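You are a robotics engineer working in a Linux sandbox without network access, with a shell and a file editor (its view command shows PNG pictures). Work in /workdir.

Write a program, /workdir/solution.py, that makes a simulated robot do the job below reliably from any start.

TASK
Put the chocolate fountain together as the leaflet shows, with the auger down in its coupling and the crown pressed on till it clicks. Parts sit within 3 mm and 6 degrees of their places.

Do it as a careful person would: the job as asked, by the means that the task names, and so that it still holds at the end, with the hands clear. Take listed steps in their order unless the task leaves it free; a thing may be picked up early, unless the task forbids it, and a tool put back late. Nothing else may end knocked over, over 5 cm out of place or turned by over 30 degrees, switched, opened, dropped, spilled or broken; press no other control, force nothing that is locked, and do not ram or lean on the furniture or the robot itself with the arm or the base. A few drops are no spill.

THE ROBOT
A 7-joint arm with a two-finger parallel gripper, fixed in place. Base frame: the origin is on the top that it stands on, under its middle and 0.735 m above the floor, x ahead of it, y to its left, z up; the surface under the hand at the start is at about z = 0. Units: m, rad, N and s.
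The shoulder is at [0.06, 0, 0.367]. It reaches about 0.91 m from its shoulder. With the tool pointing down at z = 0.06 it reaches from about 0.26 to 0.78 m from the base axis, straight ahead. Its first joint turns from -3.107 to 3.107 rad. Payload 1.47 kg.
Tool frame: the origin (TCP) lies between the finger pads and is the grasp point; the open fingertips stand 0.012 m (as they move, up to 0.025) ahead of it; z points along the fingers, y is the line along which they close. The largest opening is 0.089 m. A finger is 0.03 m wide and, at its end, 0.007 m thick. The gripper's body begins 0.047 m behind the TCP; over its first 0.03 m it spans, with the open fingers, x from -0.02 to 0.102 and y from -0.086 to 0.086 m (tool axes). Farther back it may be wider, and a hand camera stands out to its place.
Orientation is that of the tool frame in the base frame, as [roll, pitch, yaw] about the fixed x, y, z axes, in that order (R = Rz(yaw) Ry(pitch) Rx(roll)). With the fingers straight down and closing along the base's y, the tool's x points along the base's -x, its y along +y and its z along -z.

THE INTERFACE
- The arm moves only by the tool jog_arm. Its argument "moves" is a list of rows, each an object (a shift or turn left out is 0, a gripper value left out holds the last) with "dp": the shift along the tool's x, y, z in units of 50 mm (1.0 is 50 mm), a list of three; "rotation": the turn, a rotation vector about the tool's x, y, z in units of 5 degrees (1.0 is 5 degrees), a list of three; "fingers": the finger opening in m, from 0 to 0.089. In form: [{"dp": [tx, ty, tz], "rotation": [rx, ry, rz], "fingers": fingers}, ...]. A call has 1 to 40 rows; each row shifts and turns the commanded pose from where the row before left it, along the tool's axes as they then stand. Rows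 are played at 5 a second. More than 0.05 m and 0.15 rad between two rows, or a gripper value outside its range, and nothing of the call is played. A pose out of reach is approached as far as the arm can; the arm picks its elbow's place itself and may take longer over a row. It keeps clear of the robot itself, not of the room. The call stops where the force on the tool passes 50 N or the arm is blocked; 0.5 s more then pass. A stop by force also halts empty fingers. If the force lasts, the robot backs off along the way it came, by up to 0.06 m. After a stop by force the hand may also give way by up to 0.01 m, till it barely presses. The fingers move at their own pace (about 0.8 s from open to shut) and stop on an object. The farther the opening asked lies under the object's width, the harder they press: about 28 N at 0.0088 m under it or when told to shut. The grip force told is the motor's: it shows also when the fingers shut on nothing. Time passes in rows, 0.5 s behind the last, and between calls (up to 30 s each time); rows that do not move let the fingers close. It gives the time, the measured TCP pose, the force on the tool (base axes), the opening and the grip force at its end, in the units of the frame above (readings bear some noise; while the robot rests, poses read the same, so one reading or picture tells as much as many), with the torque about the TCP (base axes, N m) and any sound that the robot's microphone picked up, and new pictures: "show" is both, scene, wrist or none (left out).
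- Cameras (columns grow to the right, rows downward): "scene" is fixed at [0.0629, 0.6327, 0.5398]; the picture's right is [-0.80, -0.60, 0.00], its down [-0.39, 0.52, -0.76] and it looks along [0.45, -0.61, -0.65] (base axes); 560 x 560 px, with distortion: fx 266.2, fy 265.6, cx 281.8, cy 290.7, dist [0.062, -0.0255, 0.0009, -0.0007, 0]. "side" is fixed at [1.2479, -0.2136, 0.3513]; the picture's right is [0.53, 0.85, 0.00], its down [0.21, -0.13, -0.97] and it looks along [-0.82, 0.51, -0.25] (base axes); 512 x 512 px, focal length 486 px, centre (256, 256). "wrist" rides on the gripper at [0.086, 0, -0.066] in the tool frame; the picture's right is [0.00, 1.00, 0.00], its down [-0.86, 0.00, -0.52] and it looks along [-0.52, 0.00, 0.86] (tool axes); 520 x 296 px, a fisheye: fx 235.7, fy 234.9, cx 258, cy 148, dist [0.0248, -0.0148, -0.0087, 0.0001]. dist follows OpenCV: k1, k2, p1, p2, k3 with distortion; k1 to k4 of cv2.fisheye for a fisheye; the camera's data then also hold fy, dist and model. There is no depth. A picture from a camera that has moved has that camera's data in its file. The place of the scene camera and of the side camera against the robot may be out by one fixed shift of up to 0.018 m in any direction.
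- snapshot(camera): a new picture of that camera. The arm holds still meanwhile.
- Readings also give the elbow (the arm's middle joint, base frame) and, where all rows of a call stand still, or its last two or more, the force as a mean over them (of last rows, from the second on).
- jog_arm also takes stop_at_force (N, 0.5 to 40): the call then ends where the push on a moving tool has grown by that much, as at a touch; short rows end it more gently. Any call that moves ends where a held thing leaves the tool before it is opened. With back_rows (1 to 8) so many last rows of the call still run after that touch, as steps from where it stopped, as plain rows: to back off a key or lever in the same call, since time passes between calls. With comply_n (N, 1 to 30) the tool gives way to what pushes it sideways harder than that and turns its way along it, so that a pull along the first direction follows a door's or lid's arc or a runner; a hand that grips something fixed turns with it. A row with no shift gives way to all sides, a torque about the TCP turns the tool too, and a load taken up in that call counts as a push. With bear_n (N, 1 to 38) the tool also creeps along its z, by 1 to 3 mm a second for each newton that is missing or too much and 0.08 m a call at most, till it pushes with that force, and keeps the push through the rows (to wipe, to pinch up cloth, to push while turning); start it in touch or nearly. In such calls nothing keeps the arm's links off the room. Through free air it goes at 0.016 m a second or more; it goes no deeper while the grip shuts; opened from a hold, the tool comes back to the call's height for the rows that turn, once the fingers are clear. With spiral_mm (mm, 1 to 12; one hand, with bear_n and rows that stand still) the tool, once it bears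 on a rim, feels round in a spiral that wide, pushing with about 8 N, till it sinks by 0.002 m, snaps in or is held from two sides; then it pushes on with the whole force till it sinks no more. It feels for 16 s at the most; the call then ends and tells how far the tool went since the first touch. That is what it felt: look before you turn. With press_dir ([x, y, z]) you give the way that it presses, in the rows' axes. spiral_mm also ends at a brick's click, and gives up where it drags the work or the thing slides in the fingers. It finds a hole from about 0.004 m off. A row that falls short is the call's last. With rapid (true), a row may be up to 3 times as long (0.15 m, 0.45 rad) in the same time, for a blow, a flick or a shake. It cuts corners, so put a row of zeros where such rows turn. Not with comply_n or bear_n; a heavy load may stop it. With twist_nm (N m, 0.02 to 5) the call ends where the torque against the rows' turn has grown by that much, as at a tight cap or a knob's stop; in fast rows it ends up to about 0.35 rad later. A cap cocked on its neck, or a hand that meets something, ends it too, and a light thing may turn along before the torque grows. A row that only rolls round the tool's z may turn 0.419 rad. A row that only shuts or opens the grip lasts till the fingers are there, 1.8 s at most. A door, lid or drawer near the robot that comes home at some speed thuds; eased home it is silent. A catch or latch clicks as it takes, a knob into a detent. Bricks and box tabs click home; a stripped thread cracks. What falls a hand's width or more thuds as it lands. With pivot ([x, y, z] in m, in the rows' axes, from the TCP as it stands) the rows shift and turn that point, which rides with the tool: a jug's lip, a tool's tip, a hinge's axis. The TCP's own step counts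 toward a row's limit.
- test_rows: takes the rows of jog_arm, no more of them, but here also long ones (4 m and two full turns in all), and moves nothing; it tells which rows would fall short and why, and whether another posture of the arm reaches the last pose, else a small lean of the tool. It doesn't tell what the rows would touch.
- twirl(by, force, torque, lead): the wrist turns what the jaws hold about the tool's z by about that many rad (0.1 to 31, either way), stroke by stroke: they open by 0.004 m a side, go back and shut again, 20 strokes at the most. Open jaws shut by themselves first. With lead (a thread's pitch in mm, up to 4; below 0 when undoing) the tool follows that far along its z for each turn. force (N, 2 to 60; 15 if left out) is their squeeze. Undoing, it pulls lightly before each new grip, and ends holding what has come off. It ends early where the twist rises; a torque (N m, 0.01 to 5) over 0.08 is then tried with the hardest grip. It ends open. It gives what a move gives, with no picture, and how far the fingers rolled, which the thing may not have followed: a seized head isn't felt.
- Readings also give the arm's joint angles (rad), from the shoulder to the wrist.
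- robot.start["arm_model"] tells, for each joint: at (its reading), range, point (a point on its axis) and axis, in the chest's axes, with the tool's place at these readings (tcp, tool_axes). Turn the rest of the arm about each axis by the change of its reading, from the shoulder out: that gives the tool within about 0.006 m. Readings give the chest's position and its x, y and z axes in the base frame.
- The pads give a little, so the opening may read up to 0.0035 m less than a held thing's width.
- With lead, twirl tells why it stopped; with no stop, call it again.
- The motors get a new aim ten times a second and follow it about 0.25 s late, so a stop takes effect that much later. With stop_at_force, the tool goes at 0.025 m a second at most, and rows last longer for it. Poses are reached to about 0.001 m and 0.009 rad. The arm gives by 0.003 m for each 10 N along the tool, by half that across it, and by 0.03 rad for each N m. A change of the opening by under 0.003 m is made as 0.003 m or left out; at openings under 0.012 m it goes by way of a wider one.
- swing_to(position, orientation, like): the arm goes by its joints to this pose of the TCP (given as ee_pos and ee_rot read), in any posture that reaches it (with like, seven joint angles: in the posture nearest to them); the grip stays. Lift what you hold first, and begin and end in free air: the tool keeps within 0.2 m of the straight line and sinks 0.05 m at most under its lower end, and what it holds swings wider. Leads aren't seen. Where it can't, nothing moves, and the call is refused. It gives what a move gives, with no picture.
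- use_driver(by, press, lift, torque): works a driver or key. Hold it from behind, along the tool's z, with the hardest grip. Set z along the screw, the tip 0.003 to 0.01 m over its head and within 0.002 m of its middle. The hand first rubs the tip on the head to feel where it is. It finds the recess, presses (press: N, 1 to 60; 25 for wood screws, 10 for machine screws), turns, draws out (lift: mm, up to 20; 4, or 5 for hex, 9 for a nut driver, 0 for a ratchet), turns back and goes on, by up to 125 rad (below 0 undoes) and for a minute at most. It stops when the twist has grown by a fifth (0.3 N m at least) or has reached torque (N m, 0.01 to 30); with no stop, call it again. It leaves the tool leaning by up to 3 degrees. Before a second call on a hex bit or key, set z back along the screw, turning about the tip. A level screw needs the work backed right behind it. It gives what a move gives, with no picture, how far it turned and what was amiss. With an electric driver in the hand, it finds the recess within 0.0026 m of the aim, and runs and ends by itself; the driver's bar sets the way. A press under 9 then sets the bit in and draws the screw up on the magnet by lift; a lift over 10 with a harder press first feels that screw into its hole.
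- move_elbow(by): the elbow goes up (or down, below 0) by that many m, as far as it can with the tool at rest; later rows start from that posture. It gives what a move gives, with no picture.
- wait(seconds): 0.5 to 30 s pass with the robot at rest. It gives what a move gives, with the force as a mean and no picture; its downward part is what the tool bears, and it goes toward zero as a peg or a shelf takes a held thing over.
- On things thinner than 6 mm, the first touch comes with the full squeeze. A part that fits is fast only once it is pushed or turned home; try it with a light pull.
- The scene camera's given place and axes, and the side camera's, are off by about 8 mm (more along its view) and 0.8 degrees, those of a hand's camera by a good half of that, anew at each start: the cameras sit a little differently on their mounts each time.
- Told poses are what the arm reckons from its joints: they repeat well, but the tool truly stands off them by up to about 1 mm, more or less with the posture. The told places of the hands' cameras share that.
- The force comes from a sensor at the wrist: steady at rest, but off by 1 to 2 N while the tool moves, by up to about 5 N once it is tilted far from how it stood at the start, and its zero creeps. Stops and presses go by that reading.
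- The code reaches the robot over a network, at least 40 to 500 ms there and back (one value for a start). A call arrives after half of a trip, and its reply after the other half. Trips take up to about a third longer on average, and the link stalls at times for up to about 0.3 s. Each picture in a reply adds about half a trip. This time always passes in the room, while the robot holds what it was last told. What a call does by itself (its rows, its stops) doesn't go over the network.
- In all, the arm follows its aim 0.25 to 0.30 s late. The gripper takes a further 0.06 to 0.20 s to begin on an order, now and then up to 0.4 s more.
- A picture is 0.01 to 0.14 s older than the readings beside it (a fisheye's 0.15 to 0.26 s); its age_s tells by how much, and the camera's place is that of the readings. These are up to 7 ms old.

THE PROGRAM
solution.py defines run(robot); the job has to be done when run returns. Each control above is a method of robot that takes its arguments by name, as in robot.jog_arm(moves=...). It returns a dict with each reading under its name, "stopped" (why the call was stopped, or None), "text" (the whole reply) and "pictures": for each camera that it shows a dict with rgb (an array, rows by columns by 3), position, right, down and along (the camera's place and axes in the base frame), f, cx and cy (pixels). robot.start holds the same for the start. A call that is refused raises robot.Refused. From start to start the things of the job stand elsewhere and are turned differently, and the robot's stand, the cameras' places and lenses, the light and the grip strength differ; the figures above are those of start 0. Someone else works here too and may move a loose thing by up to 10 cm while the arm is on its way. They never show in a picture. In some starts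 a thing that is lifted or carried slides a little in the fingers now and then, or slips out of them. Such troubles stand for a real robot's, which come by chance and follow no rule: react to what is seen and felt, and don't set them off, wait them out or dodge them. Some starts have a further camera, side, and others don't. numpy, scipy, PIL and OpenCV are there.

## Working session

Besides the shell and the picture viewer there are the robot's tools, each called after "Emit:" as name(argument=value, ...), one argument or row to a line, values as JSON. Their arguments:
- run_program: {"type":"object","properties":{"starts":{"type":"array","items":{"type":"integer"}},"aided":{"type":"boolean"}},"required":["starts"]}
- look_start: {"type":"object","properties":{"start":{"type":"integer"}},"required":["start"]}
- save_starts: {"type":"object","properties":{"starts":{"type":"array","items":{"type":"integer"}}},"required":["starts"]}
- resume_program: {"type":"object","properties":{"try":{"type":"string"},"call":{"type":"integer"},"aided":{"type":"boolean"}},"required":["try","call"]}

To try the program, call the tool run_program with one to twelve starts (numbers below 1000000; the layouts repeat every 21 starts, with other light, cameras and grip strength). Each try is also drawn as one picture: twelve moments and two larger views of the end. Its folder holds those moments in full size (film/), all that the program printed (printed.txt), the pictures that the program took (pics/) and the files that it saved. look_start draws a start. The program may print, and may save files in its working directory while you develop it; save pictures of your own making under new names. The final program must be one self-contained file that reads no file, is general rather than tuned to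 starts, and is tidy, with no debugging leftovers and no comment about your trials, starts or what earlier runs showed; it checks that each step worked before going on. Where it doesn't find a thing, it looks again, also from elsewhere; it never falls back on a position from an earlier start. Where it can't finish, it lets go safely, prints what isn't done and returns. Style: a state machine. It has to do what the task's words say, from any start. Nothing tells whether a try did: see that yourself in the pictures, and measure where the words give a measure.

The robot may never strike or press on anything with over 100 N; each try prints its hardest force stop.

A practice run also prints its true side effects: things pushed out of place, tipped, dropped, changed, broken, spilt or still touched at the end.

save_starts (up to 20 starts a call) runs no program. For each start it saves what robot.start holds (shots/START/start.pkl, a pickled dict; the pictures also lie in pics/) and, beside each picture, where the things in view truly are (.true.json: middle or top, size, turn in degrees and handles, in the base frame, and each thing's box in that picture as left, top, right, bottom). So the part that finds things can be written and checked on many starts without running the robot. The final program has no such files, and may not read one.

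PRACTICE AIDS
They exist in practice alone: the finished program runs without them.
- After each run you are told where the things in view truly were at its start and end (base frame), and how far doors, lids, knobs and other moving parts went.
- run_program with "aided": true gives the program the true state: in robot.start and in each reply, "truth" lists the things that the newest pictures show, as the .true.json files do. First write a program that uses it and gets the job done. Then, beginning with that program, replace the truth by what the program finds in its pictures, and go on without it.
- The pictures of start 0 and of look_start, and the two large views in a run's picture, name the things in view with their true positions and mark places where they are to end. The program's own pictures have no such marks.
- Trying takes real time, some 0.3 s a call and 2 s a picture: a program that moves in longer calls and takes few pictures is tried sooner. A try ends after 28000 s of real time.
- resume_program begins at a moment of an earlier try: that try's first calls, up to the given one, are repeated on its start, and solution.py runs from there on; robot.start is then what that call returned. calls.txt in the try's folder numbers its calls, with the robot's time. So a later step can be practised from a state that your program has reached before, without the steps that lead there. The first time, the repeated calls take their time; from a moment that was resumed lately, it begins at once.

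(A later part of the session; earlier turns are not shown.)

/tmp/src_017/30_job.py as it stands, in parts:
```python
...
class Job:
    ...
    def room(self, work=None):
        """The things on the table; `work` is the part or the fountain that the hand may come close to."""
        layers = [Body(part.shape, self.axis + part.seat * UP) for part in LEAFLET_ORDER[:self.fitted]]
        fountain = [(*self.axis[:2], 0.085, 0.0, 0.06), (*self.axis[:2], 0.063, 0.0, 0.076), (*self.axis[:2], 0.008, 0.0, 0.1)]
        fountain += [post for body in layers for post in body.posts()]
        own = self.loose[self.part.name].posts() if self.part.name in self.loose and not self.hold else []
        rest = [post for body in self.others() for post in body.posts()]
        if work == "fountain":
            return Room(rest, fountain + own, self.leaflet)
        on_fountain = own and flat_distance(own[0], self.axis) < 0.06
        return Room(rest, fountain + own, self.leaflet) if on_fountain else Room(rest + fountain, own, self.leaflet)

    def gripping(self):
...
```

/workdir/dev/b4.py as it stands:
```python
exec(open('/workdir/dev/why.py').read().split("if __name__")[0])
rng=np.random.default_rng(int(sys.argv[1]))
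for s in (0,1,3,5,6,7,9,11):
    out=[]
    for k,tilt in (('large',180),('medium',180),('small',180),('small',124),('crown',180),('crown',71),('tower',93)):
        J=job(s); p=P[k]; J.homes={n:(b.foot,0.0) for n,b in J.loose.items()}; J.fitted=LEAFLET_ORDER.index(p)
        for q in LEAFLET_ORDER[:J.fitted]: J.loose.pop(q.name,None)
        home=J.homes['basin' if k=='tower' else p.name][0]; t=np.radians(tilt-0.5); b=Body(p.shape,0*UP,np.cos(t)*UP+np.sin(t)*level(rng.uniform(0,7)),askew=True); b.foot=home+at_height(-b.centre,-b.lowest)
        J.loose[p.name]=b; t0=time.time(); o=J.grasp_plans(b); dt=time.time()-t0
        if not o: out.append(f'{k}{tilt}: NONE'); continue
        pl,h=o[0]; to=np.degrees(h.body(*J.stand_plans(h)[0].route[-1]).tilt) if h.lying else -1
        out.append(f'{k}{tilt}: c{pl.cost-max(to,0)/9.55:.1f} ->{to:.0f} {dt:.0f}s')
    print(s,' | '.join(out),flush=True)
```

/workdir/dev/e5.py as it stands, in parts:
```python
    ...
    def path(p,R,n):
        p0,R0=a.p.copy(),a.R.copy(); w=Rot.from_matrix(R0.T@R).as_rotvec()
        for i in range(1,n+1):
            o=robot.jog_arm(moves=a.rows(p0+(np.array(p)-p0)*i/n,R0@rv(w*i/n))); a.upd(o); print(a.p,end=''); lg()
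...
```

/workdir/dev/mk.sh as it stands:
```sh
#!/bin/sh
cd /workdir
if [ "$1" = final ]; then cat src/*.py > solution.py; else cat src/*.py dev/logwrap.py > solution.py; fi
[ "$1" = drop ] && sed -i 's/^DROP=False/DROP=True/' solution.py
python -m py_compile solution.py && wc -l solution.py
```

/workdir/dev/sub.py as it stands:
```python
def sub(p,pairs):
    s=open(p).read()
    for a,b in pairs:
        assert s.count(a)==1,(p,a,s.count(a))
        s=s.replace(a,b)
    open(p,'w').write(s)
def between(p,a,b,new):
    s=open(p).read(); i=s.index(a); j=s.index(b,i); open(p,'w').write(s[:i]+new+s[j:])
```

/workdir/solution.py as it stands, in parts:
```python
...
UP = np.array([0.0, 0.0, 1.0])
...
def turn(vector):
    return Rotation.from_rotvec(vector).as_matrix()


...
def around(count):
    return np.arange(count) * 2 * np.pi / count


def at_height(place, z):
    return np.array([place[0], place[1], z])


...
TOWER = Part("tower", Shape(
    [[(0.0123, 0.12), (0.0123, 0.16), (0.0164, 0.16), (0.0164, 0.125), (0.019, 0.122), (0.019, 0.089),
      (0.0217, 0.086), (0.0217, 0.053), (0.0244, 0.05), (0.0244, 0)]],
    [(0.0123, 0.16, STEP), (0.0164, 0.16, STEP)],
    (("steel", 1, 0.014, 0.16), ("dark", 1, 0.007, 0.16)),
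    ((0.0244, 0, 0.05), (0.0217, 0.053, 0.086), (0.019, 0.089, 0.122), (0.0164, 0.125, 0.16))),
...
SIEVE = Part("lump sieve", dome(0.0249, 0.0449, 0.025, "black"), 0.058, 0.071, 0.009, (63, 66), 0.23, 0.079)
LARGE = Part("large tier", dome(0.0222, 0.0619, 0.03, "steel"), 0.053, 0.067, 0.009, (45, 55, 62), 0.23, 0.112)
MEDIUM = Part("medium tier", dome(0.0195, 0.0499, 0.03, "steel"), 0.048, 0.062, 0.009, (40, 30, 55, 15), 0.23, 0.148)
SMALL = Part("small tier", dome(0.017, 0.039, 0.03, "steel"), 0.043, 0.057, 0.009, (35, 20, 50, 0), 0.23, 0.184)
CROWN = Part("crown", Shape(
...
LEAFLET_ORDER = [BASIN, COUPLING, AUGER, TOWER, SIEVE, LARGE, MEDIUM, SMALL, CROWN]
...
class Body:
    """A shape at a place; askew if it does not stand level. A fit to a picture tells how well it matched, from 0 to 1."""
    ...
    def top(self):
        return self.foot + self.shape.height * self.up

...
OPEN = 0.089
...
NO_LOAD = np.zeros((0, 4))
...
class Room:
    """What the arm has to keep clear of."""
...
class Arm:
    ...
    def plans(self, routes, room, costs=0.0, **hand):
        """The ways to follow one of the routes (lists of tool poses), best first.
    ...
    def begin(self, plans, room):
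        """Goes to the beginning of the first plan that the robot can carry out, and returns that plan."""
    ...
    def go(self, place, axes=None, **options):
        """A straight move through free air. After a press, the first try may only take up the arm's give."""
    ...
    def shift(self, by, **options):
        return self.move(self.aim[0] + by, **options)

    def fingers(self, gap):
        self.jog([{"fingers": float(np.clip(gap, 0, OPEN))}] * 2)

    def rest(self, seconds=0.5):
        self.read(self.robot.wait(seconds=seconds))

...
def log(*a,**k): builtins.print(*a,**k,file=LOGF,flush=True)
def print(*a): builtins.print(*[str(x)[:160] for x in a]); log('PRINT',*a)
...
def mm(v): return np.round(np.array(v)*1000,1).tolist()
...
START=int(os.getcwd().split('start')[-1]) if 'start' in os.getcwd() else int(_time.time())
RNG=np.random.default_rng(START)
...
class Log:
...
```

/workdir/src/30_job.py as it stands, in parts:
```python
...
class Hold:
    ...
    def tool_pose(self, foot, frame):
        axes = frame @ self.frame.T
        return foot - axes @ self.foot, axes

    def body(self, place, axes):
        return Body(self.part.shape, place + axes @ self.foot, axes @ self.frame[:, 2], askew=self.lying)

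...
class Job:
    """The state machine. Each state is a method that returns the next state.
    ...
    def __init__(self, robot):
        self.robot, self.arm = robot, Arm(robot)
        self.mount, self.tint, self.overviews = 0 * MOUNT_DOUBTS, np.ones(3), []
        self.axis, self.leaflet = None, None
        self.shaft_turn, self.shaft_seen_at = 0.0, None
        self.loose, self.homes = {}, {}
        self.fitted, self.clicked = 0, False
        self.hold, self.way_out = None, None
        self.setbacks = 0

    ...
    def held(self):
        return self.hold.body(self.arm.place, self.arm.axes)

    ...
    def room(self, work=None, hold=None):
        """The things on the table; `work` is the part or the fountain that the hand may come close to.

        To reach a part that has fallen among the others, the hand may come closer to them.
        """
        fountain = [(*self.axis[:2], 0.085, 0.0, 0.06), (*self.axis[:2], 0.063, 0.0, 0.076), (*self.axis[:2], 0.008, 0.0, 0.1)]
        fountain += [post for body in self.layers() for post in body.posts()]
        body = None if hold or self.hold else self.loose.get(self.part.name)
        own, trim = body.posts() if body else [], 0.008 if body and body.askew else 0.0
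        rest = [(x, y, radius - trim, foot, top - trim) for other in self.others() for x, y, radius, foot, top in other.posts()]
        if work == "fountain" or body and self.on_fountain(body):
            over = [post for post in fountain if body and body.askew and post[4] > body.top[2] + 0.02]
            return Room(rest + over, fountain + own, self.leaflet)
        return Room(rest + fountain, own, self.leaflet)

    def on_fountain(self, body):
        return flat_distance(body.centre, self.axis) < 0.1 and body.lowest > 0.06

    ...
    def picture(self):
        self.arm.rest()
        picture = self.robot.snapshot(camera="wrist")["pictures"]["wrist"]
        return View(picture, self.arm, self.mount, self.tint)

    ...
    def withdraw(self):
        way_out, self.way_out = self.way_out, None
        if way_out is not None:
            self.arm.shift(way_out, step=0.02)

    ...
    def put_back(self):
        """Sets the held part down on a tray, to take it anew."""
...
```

```bash
cd /workdir && python - <<'E'
import sys; sys.path.insert(0,'dev')
from sub import *
sub('src/30_job.py',[('''        if work == "fountain" or body and self.on_fountain(body):
            over = [post for post in fountain if body and body.askew and post[4] > body.top[2] + 0.02]
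''','''        if work == "fountain":
            return Room(rest, fountain, self.leaflet)
        if body and self.on_fountain(body):
            over = [post for post in fountain if body.askew and post[4] > body.top[2] + 0.02]
''')])
E
OMP_NUM_THREADS=1 python dev/b4.py 1
cat > dev/harness.py <<'E'


# ======== drop harness: fit the basin, then put chosen parts down the wrong way and watch the recovery ========
def run(robot):
    r=Log(robot); J=r.job=Job(r); todo=list(TESTS[START%len(TESTS)]); S=dict(phase=0,n=0)
    carry0,next0=Job.carry,Job.next_step
    def next_step(self):
        if self.fitted==0 or S['phase']: return next0(self)
        if not todo: raise Stop
        name,S['tilt']=todo.pop(0); self.fitted=[p.name for p in LEAFLET_ORDER].index(name); S['phase']=1; self.setbacks=0; return self.grasp
    def carry(self):
        if self.fitted==0: return carry0(self)
        a,part=self.arm,self.part
        if S['phase']==2:
            builtins.print('RECOVERED',part.name,'setbacks',self.setbacks,'t',r.t); log('EVENT RECOVERED',part.name)
            self.put_back(); S['phase']=0; return self.next_step()
        place=self.homes['basin' if part is TOWER else part.name][0]+at_height(RNG.normal(0,0.008,3),0); routes=[]; costs=[]
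        for z in (0.006,0.02,0.04,0.06,0.09,0.12):
            for ang in around(12):
                for spin in around(4):
                    f=turn(ang*UP)@turn([0,np.radians(S['tilt']),0])@turn(spin*UP); b=Body(part.shape,0*UP,f[:,2])
                    routes.append([self.hold.tool_pose(place+at_height(-b.centre,z+dz-b.lowest),f) for dz in (0.04,0)]); costs.append(60*z+RNG.uniform(0,1.5))
        pl=a.begin(a.plans(routes,self.room(),costs,at_work=True),self.room()); a.go(*pl.route[1]); low=self.held.lowest
        a.fingers(OPEN); self.hold,a.load=None,NO_LOAD; a.shift(-0.06*a.axes[:,2]+0.02*UP); a.rest(2); self.loose[part.name]=Body(part.shape,place); S['phase']=2
        a.shift(0.08*UP); self.picture(); log('EVENT PUT',part.name,'from',mm(low),r.T[part.name]['centre'],r.T[part.name]['tilt']); builtins.print('PUT',part.name,r.T[part.name]['tilt'])
        return self.search
    see0=Job.see_fountain
    def see_fountain(self): return see0(self) if self.fitted==0 else self.next_step()
    rec0=Job.recover
    def recover(self,state):
        if self.setbacks>=3 and self.fitted:
            builtins.print('GAVE UP',self.part.name); S['phase']=0
            if self.hold: raise Stop
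            t=r.T[self.part.name]; self.arm.fingers(OPEN); self.withdraw(); self.loose[self.part.name]=Body(self.part.shape,at_height(t['centre'],0.02)); return self.next_step()
        return rec0(self,state)
    Job.carry,Job.next_step,Job.see_fountain,Job.recover=carry,next_step,see_fountain,recover
    try: J.run()
    except Stop: pass
    except Exception: log(traceback.format_exc()); builtins.print(traceback.format_exc()[-600:])
TESTS=[[('crown',75),('small tier',110),('medium tier',120),('large tier',120)],[('crown',135),('large tier',125),('medium tier',130),('small tier',150)]]
E
dev/mk.sh && cat dev/harness.py >> solution.py
```

```text
0 large180: c6.3 ->45 2s | medium180: c4.8 ->55 2s | small180: c4.3 ->65 1s | small124: c2.6 ->65 1s | crown180: c3.1 ->80 1s | crown71: c2.0 ->-1 2s | tower93: c1.2 ->0 3s
1 large180: c6.0 ->45 2s | medium180: c4.6 ->55 1s | small180: c4.4 ->65 1s | small124: c2.6 ->65 1s | crown180: c3.1 ->80 1s | crown71: c2.2 ->-1 1s | tower93: c1.9 ->0 4s
3 large180: c5.4 ->45 2s | medium180: c4.6 ->55 1s | small180: c4.3 ->65 1s | small124: c3.1 ->65 1s | crown180: c3.0 ->80 1s | crown71: c1.6 ->-1 2s | tower93: c2.4 ->0 6s
5 large180: c6.4 ->45 2s | medium180: c4.6 ->55 2s | small180: c4.3 ->65 2s | small124: c3.3 ->65 2s | crown180: c3.5 ->80 2s | crown71: c6.6 ->-1 2s | tower93: NONE
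6 large180: c6.5 ->45 2s | medium180: c4.6 ->55 1s | small180: c4.3 ->65 2s | small124: c3.2 ->65 2s | crown180: c2.8 ->92 2s | crown71: c2.1 ->-1 2s | tower93: NONE
7 large180: c9.2 ->45 2s | medium180: c5.4 ->55 2s | small180: c4.2 ->65 2s | small124: NONE | crown180: c4.0 ->80 2s | crown71: c6.0 ->-1 2s | tower93: c1.9 ->0 5s
9 large180: c6.4 ->45 2s | medium180: c4.5 ->55 2s | small180: c4.3 ->65 1s | small124: c3.4 ->65 1s | crown180: c3.6 ->80 1s | crown71: c2.2 ->-1 1s | tower93: NONE
11 large180: c6.1 ->45 2s | medium180: c4.6 ->55 2s | small180: c4.3 ->65 2s | small124: c2.8 ->65 2s | crown180: c3.2 ->80 2s | crown71: c5.0 ->-1 2s | tower93: c2.5 ->0 6s
1826 solution.py
```

Emit:
run_program(
  starts=[89,90],
  aided=true,
)

```text
start 89: the program ran to its end; ended at 664 s after 398 calls; force stops 0; side effects: fountain small is still touched; picture: runs/024_start89/film.png
truly, at the start (base frame, m): chocolate fountain base middle [0.495, 0.127, 0.05], turned -135.0 degrees; fountain basin middle [0.757, 0.342, 0.023], turned -131.0 degrees; drive coupling middle [0.6, 0.362, 0.017], turned 117.0 degrees; auger middle [0.638, 0.244, 0.071], turned -131.0 degrees; fountain tower middle [0.698, 0.192, 0.084], turned -131.0 degrees; lump sieve middle [0.269, -0.025, 0.017], turned -138.0 degrees; large tier middle [0.408, -0.059, 0.019], turned -138.0 degrees; medium tier middle [0.303, -0.167, 0.019], turned -138.0 degrees; small tier middle [0.344, 0.051, 0.019], turned -138.0 degrees; fountain crown middle [0.192, -0.091, 0.019], turned -138.0 degrees; tier tray middle [0.319, -0.072, 0.006], turned -138.0 degrees
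truly, at the end (base frame, m): chocolate fountain base middle [0.492, 0.126, 0.05], turned -135.0 degrees; fountain basin middle [0.492, 0.126, 0.094], turned 132.0 degrees; drive coupling middle [0.6, 0.362, 0.017], turned 117.0 degrees; auger middle [0.638, 0.244, 0.071], turned -131.0 degrees; fountain tower middle [0.698, 0.192, 0.084], turned -131.0 degrees; lump sieve middle [0.27, -0.025, 0.017], turned -138.0 degrees; large tier middle [0.468, -0.026, 0.027], turned -86.0 degrees; medium tier middle [0.352, -0.1, 0.019], turned -126.0 degrees; small tier middle [0.344, 0.05, 0.051], turned -138.0 degrees; fountain crown middle [0.195, -0.091, 0.019], turned 1.0 degrees; tier tray middle [0.319, -0.072, 0.006], turned -138.0 degrees; chocolate fountain leaflet middle [0.692, -0.069, 0.133], turned -133.0 degrees
lift, crown: it slid in the fingers
lift, crown: it slid in the fingers
lift, crown: it slid in the fingers
PUT crown 16
RECOVERED crown setbacks 3 t 330.8
PUT large tier 0
RECOVERED large tier setbacks 0 t 442.9
PUT medium tier 0
RECOVERED medium tier setbacks 0 t 549.4
carry, small tier: the arm has no posture for it
carry, small tier: the arm has no posture for it
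carry, small tier: the arm has no posture for it
carry, small tier: the arm has no posture for it
GAVE UP small tier

start 90: the program ran to its end; ended at 297 s after 177 calls; force stops 0; side effects: fountain right is still touched; fountain crown is still touched; picture: runs/024_start90/film.png
truly, at the start (base frame, m): chocolate fountain base middle [0.49, -0.21, 0.05], turned -180.0 degrees; fountain basin middle [0.812, -0.257, 0.023], turned 180.0 degrees; drive coupling middle [0.693, -0.154, 0.017], turned 8.0 degrees; auger middle [0.66, -0.232, 0.071], turned 180.0 degrees; fountain tower middle [0.66, -0.312, 0.084], turned 180.0 degrees; lump sieve middle [0.214, -0.169, 0.017], turned 180.0 degrees; large tier middle [0.295, -0.287, 0.019], turned 180.0 degrees; medium tier middle [0.145, -0.297, 0.019], turned -180.0 degrees; small tier middle [0.32, -0.162, 0.019], turned -180.0 degrees; fountain crown middle [0.112, -0.167, 0.019], turned -180.0 degrees
truly, at the end (base frame, m): chocolate fountain base middle [0.49, -0.21, 0.05], turned 180.0 degrees; fountain basin middle [0.49, -0.21, 0.094], turned 75.0 degrees; drive coupling middle [0.693, -0.154, 0.017], turned 8.0 degrees; auger middle [0.66, -0.232, 0.071], turned -180.0 degrees; fountain tower middle [0.66, -0.312, 0.084], turned -180.0 degrees; lump sieve middle [0.184, -0.169, 0.016], turned 178.0 degrees; large tier middle [0.262, -0.289, 0.019], turned 178.0 degrees; medium tier middle [0.111, -0.295, 0.019], turned 178.0 degrees; small tier middle [0.291, -0.166, 0.019], turned 178.0 degrees; fountain crown middle [0.107, -0.193, 0.038], turned 160.0 degrees; tier tray middle [0.187, -0.238, 0.006], turned 178.0 degrees
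truly, parts that move: kitchen tap lever turns from 0 (shut) to 40 (open) degrees: -0 at the start, -0 to -0 on the way, -0 at the end; kitchen tap spout turns from 0 (shut) to 60 (open) degrees: 0 at the start, 0 to 0 on the way, 0 at the end
carry, crown: the arm has no posture for it
carry, crown: a swing was stopped: the held thing left the tool; the commanded pose is now the measured one
carry, crown: a move was stopped: it fell short
carry, crown: a move was stopped: it fell short
GAVE UP crown
```

```bash
cd /workdir && ls && ls src dev && wc -l src/*.py && cat dev/mk.sh && cat src/00_head.py src/10_parts.py
```

```text
__pycache__
a1.py
bak
dev
m1.png
m2.png
mont.py
pics
runs
shots
solution.py
src
start0
t1.py
t2.py
tr.py
tr.txt
v1.py
dev:
a1.py
a2.py
b1.py
b2.py
b3.py
b4.py
cal011.pkl
cam.py
e1.py
e2.py
e3.py
e4.py
e5.py
feas.py
feas2.py
fing.py
geo1.py
geo2.py
geo3.py
geo4.py
harness.py
kin0.py
lay.py
lib.py
lib0.py
logwrap.py
m1.py
m_common.py
mk.sh
mount011.pkl
rel.py
seat.py
show.py
sub.py
sum.sh
sv.py
t1.py
t2.py
t3.py
t4.py
tv1.py
tv2.py
tv3.py
tv4.py
tv5.py
v1.py
v10.py
v11.py
v2.py
v3.py
v4.py
v5.py
v6.py
v7.py
v8.py
v9.py
w1.py
w2.py
w3.py
w4.py
w5.py
w6.py
w7.py
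w8.py
w9.py
why.py
why2.py
x1.py
x2.py
x3.py
y1.py
z1.py
z2.py
z3.py
z4.py
z5.py
z6.py

src:
00_head.py
10_parts.py
15_vision.py
20_arm.py
30_job.py
   73 src/00_head.py
  207 src/10_parts.py
  378 src/15_vision.py
  347 src/20_arm.py
  727 src/30_job.py
 1732 total
#!/bin/sh
cd /workdir
if [ "$1" = final ]; then cat src/*.py > solution.py; else cat src/*.py dev/logwrap.py > solution.py; fi
[ "$1" = drop ] && sed -i 's/^DROP=False/DROP=True/' solution.py
python -m py_compile solution.py && wc -l solution.py
"""Puts the chocolate fountain together in the order of its leaflet.

Everything is found with the wrist camera, whose true place on the hand is first worked out from
several views of the table. Each part is a round body whose circles are fitted to the pictures:
on its tray, in the fingers and on the fountain. `Job` is the state machine that does the work.
"""
from collections import Counter
from dataclasses import dataclass, field, replace
from itertools import product

import cv2
import numpy as np
from scipy.optimize import least_squares
from scipy.spatial.transform import Rotation

UP = np.array([0.0, 0.0, 1.0])


class Trouble(Exception):
    """A step did not work; the state machine decides how to go on."""


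class NoWay(Trouble):
    """The arm cannot get there that way; nothing has been touched."""


def turn(vector):
    return Rotation.from_rotvec(vector).as_matrix()


def turn_vector(matrix):
    return Rotation.from_matrix(matrix).as_rotvec()


def tipping(start, end):
    """The shortest turn from one direction to another."""
    axis = np.cross(start, end)
    return turn(axis * angle_between(start, end) / (np.linalg.norm(axis) + 1e-12))


def angle_between(a, b):
    return np.arctan2(np.linalg.norm(np.cross(a, b)), a @ b)


def level(angle):
    return np.array([np.cos(angle), np.sin(angle), 0.0])


def bearing(vector):
    return np.arctan2(vector[1], vector[0])


def wrap(angle, period=2 * np.pi):
    return (angle + period / 2) % period - period / 2


def around(count):
    return np.arange(count) * 2 * np.pi / count


def at_height(place, z):
    return np.array([place[0], place[1], z])


def flat_distance(a, b):
    return float(np.hypot(a[0] - b[0], a[1] - b[1]))


def tool_axes(heading, lean):
    """Tool axes with the camera toward `heading` and the fingers leaning that way by `lean`."""
    x = np.cos(lean) * level(heading) + np.sin(lean) * UP
    z = np.sin(lean) * level(heading) - np.cos(lean) * UP
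    return np.column_stack([x, np.cross(z, x), z])


# ---------------------------------------------------------------- the fountain's parts

# A circle shows as a step in colour. A thin rim shows as two steps from near by and as a ridge from afar.
STEP, NEAR_STEP, FAR_RIDGE = range(3)
NEAR_BY = 0.135


@dataclass(eq=False)
class Shape:
    """A round body, in radii and heights over its foot.

    outlines: lines along its surface; rings: (radius, height, kind) of the circles that show when it stands;
    paint: (colour, sign, radius, height) of circles that have a colour (sign 1) or lack it (sign -1),
    the body's own colour first; side_rings: (radius, height) of further circles that show when it lies.
    """
    outlines: list
    rings: list
    paint: tuple = ()
    side_rings: tuple = ()

    def __post_init__(self):
        self.radius, self.height = np.vstack(self.outlines).max(0)
        self.is_rod = self.height > 2 * self.radius
        self.bands = np.array([(*a, *b) for line in self.outlines for a, b in zip(line, line[1:])])
        circles = [circle(*ring) for ring in self.rings]
        self.marks = np.vstack(circles)
        self.ring_of = np.repeat(np.arange(len(circles)), [len(marks) for marks in circles])
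        self.points = self.marks[:, :3]
        self.side_marks = [circle(*ring) for ring in self.side_rings]

    def silhouette(self, eye):
        """Marks on the lines along which the surface turns away from an eye."""
        marks = []
        for r, z, next_r, next_z in self.bands[np.abs(self.bands[:, 3] - self.bands[:, 1]) > 0.004]:
            slope, length = (next_r - r) / (next_z - z), np.hypot(next_r - r, next_z - z)
            cosine = (r + slope * (eye[2] - z)) / (np.hypot(eye[0], eye[1]) + 1e-9)
            for side in (-1, 1) if abs(cosine) < 1 else ():
                out = level(bearing(eye) + side * np.arccos(cosine))
                way = ((next_r - r) * out + (next_z - z) * UP) / length
                marks += [(*(r * out + z * UP + s * way), *way, STEP) for s in np.arange(0.0015, length, 0.003)]
        return np.reshape(marks, (-1, 7))


def circle(radius, z, kind=STEP):
    """Marks on a circle. A mark is a point on an edge, the edge's tangent there and its kind."""
    return np.array([(*(radius * level(angle) + z * UP), *level(angle + np.pi / 2), kind)
                     for angle in around(36 + int(500 * radius))])


def rim(inner, outer, z):
    return [(inner, z, NEAR_STEP), (outer, z, NEAR_STEP), ((inner + outer) / 2, z, FAR_RIDGE)]


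def dome(bore, radius, height, colour):
    """A tier or the sieve: a collar on a skirt."""
    collar, neck = bore + 0.0045, height - 0.01
    outline = [(bore, neck), (bore, height), (collar, height), (collar, neck),
               (0.4 * collar + 0.6 * radius, 0.6 * neck), (radius, 0)]
    return Shape([outline], [(bore, height, STEP), (bore, neck, NEAR_STEP), (collar, height, STEP), (radius, 0, STEP)],
                 ((colour, 1, radius - 0.008, 0.4 * neck), ("pale" if colour == "steel" else colour, -1, radius + 0.007, 0),
                  ("dark", 1, 0.6 * bore, height)), ((collar, neck), (bore, neck)))


@dataclass
class Part:
    """A part, how it is held and where it goes.

    width, opening: the grip's width and that of the fingers as they come; depth: how far under the top
    the pads reach; leans: the tool's leans in degrees, best first; entry, seat: the foot's height on the
    fountain where it can first touch and where it ends; square: whether it sits on a square.
    """
    name: str
    shape: Shape
    width: float
    opening: float
    depth: float
    leans: tuple
    entry: float
    seat: float
    square: bool = False


BASE = Shape(
    [[(0, 0.099), (0.004, 0.099), (0.004, 0.086), (0.0073, 0.086), (0.0073, 0.075), (0.058, 0.075), (0.075, 0.006),
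      (0.075, 0)]],
    [(0.0073, 0.086, STEP), (0.058, 0.075, STEP), (0.075, 0.003, STEP)],
    (("maroon", 1, 0.02, 0.075), ("maroon", 1, 0.05, 0.075), ("maroon", -1, 0.1, 0.03)))
SHAFT_PAINT = (("grey", 1, 0.003, 0.09),)
BASIN = Part("basin", Shape(
    [[(0.0076, 0), (0.0076, 0.011), (0.0115, 0.011), (0.0115, 0.003), (0.0262, 0.003), (0.0262, 0.0135),
      (0.029, 0.0135), (0.029, 0.003), (0.06, 0.003), (0.081, 0.027), (0.081, 0.038), (0.083, 0.038),
      (0.083, 0.026), (0.061, 0)]],
    [(0.0076, 0.011, STEP), *rim(0.0262, 0.029, 0.0135), *rim(0.0809, 0.083, 0.038)],
    (("steel", 1, 0.045, 0.003), ("steel", 1, 0.07, 0.015), ("pale", -1, 0.092, 0.035))),
    0.058, 0.072, 0.033, (30, 15, 0, 40, 46), 0.1, 0.075)
COUPLING = Part("drive coupling", Shape(
    [[(0, 0.026), (0.009, 0.026), (0.009, 0)]],
    [(0.0092, 0.026, STEP), (0.009, 0, STEP)],
    (("red", 1, 0.0065, 0.026), ("red", 1, 0.006, 0.013), ("red", -1, 0.02, 0.015))),
    0.018, 0.027, 0.017, (30, 15, 45, 0, 55, 63, -15), 0.099, 0.087, square=True)
AUGER = Part("auger", Shape(
    [[(0, 0.133), (0.0065, 0.133), (0.0065, 0.117), (0.011, 0.117), (0.011, 0.014), (0.004, 0.012), (0.004, 0)]],
    [(0.0064, 0.133, STEP)],
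    (("cream", 1, 0.004, 0.133), ("steel", 1, 0.005, 0.08), ("steel", 1, 0.005, 0.03), ("pale", -1, 0.02, 0.03),
     ("cream", -1, 0.014, 0.133))),
    0.013, 0.04, 0.015, (30, 15, 0, 40), 0.113, 0.101, square=True)
TOWER = Part("tower", Shape(
    [[(0.0123, 0.12), (0.0123, 0.16), (0.0164, 0.16), (0.0164, 0.125), (0.019, 0.122), (0.019, 0.089),
      (0.0217, 0.086), (0.0217, 0.053), (0.0244, 0.05), (0.0244, 0)]],
    [(0.0123, 0.16, STEP), (0.0164, 0.16, STEP)],
    (("steel", 1, 0.014, 0.16), ("dark", 1, 0.007, 0.16)),
    ((0.0244, 0), (0.0244, 0.05), (0.0217, 0.086), (0.019, 0.122))),
    0.033, 0.05, 0.03, (30, 15, 0, 40), 0.235, 0.079)
SIEVE = Part("lump sieve", dome(0.0249, 0.0449, 0.025, "black"), 0.058, 0.071, 0.009, (63, 66), 0.23, 0.079)
LARGE = Part("large tier", dome(0.0222, 0.0619, 0.03, "steel"), 0.053, 0.067, 0.009, (45, 55, 62), 0.23, 0.112)
MEDIUM = Part("medium tier", dome(0.0195, 0.0499, 0.03, "steel"), 0.048, 0.062, 0.009, (40, 30, 55, 15), 0.23, 0.148)
SMALL = Part("small tier", dome(0.017, 0.039, 0.03, "steel"), 0.043, 0.057, 0.009, (35, 20, 50, 0), 0.23, 0.184)
CROWN = Part("crown", Shape(
    [[(0.0122, 0.012), (0.0122, 0.0135), (0.025, 0.021), (0.0263, 0.029), (0.028, 0.029), (0.0266, 0.0205),
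      (0.0205, 0.013), (0.0205, 0), (0.017, 0), (0.017, 0.012), (0.0122, 0.012)]],
    [(0.0122, 0.0135, STEP), *rim(0.0263, 0.028, 0.029)],
    (("steel", 1, 0.018, 0.018), ("dark", 1, 0.007, 0.0135), ("pale", -1, 0.035, 0.025)),
    ((0.0205, 0), (0.0205, 0.012), (0.028, 0.029))),
    0.056, 0.069, 0.011, (30, 15, 45, 0, 55, -15), 0.241, 0.231)
LEAFLET_ORDER = [BASIN, COUPLING, AUGER, TOWER, SIEVE, LARGE, MEDIUM, SMALL, CROWN]
DOMES = SIEVE, LARGE, MEDIUM, SMALL
TRAY_FLOOR, TRAY_RIM, SOCKET_TOP = 0.004, 0.012, 0.018


def fountain_shape(count):
    """The base with the first `count` parts on it."""
    layers = [(BASE, 0.0)] + [(part.shape, part.seat) for part in LEAFLET_ORDER[:count]]
    return Shape([[(r, z + foot) for r, z in line] for shape, foot in layers for line in shape.outlines],
                 [(r, z + foot, kind) for shape, foot in layers for r, z, kind in shape.rings],
                 () if count else BASE.paint)


FOUNTAINS = [fountain_shape(count) for count in range(len(LEAFLET_ORDER) + 1)]


@dataclass
class Body:
    """A shape at a place; askew if it does not stand level. A fit to a picture tells how well it matched, from 0 to 1."""
    shape: Shape
    foot: np.ndarray
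    up: np.ndarray = field(default_factory=UP.copy)
    match: float = 0.0
    askew: bool = False

    @property
    def frame(self):
        return tipping(UP, self.up)

    @property
    def top(self):
        return self.foot + self.shape.height * self.up

    @property
    def centre(self):
        return (self.foot + self.top) / 2

    @property
    def tilt(self):
        return angle_between(self.up, UP)

    @property
    def lowest(self):
        """The height of its lowest point."""
        return self.foot[2] + (np.vstack(self.shape.outlines) @ [-np.sin(self.tilt), self.up[2]]).min()

    def placed(self, points):
        return self.foot + points @ self.frame.T

    def marks(self, eye):
        """The marks of the edges that may show to an eye, in the body's axes."""
        shape, eye = self.shape, (eye - self.foot) @ self.frame
        near = np.linalg.norm(shape.points[:, 2:] * UP - eye, axis=1) < NEAR_BY
        marks = shape.marks[shape.marks[:, 6] != np.where(near, FAR_RIDGE, NEAR_STEP)]
        if not self.askew:
            return marks[marks[:, 2] < eye[2]]
        if shape.side_marks and angle_between(eye, UP) > np.radians(50):
            marks = np.vstack([marks[marks[:, 6] == STEP], *shape.side_marks])
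        return np.vstack([marks, shape.silhouette(eye)])

    def posts(self):
        """Upright cylinders (x, y, radius, foot, top) that cover the body."""
        radius, side = self.shape.radius, np.hypot(*self.up[:2])
        spine = np.linspace(self.foot, self.top, 1 + int(side * self.shape.height / 0.012))
        if len(spine) == 1:
            return [(*self.foot[:2], radius, self.foot[2] - side * radius, self.top[2] + side * radius)]
        return [(x, y, radius, 0.0, z + side * radius) for x, y, z in spine]

    def hides(self, eye, points):
        """Which of the points this body hides from an eye: their lines of sight cut one of its conical bands."""
        eye, points = (eye - self.foot) @ self.frame, (points - self.foot)[:, None] @ self.frame
        sight, (r, z, next_r, next_z) = eye - points, self.shape.bands.T
        rise = np.where(np.abs(sight[..., 2]) < 1e-5, 1e-5, sight[..., 2])
        slope = sight[..., :2] / rise[..., None]
        start, run = points[..., :2] + (z - points[..., 2])[..., None] * slope, (next_z - z)[:, None] * slope
        a, b = (run * run).sum(-1) - (next_r - r) ** 2, (start * run).sum(-1) - r * (next_r - r)
        square = b * b - a * ((start * start).sum(-1) - r * r)
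        on_band = (np.multiply.outer([-1, 1], np.sqrt(np.abs(square))) - b) / (a + 1e-18)
        on_sight = (z + on_band * (next_z - z) - points[..., 2]) / rise
        beyond = on_sight * np.linalg.norm(sight, axis=-1) > (0.005 if self.askew else 0.0015)
        return ((square > 0) & (on_band >= 0) & (on_band <= 1) & beyond & (on_sight < 1)).any((0, 2))
```

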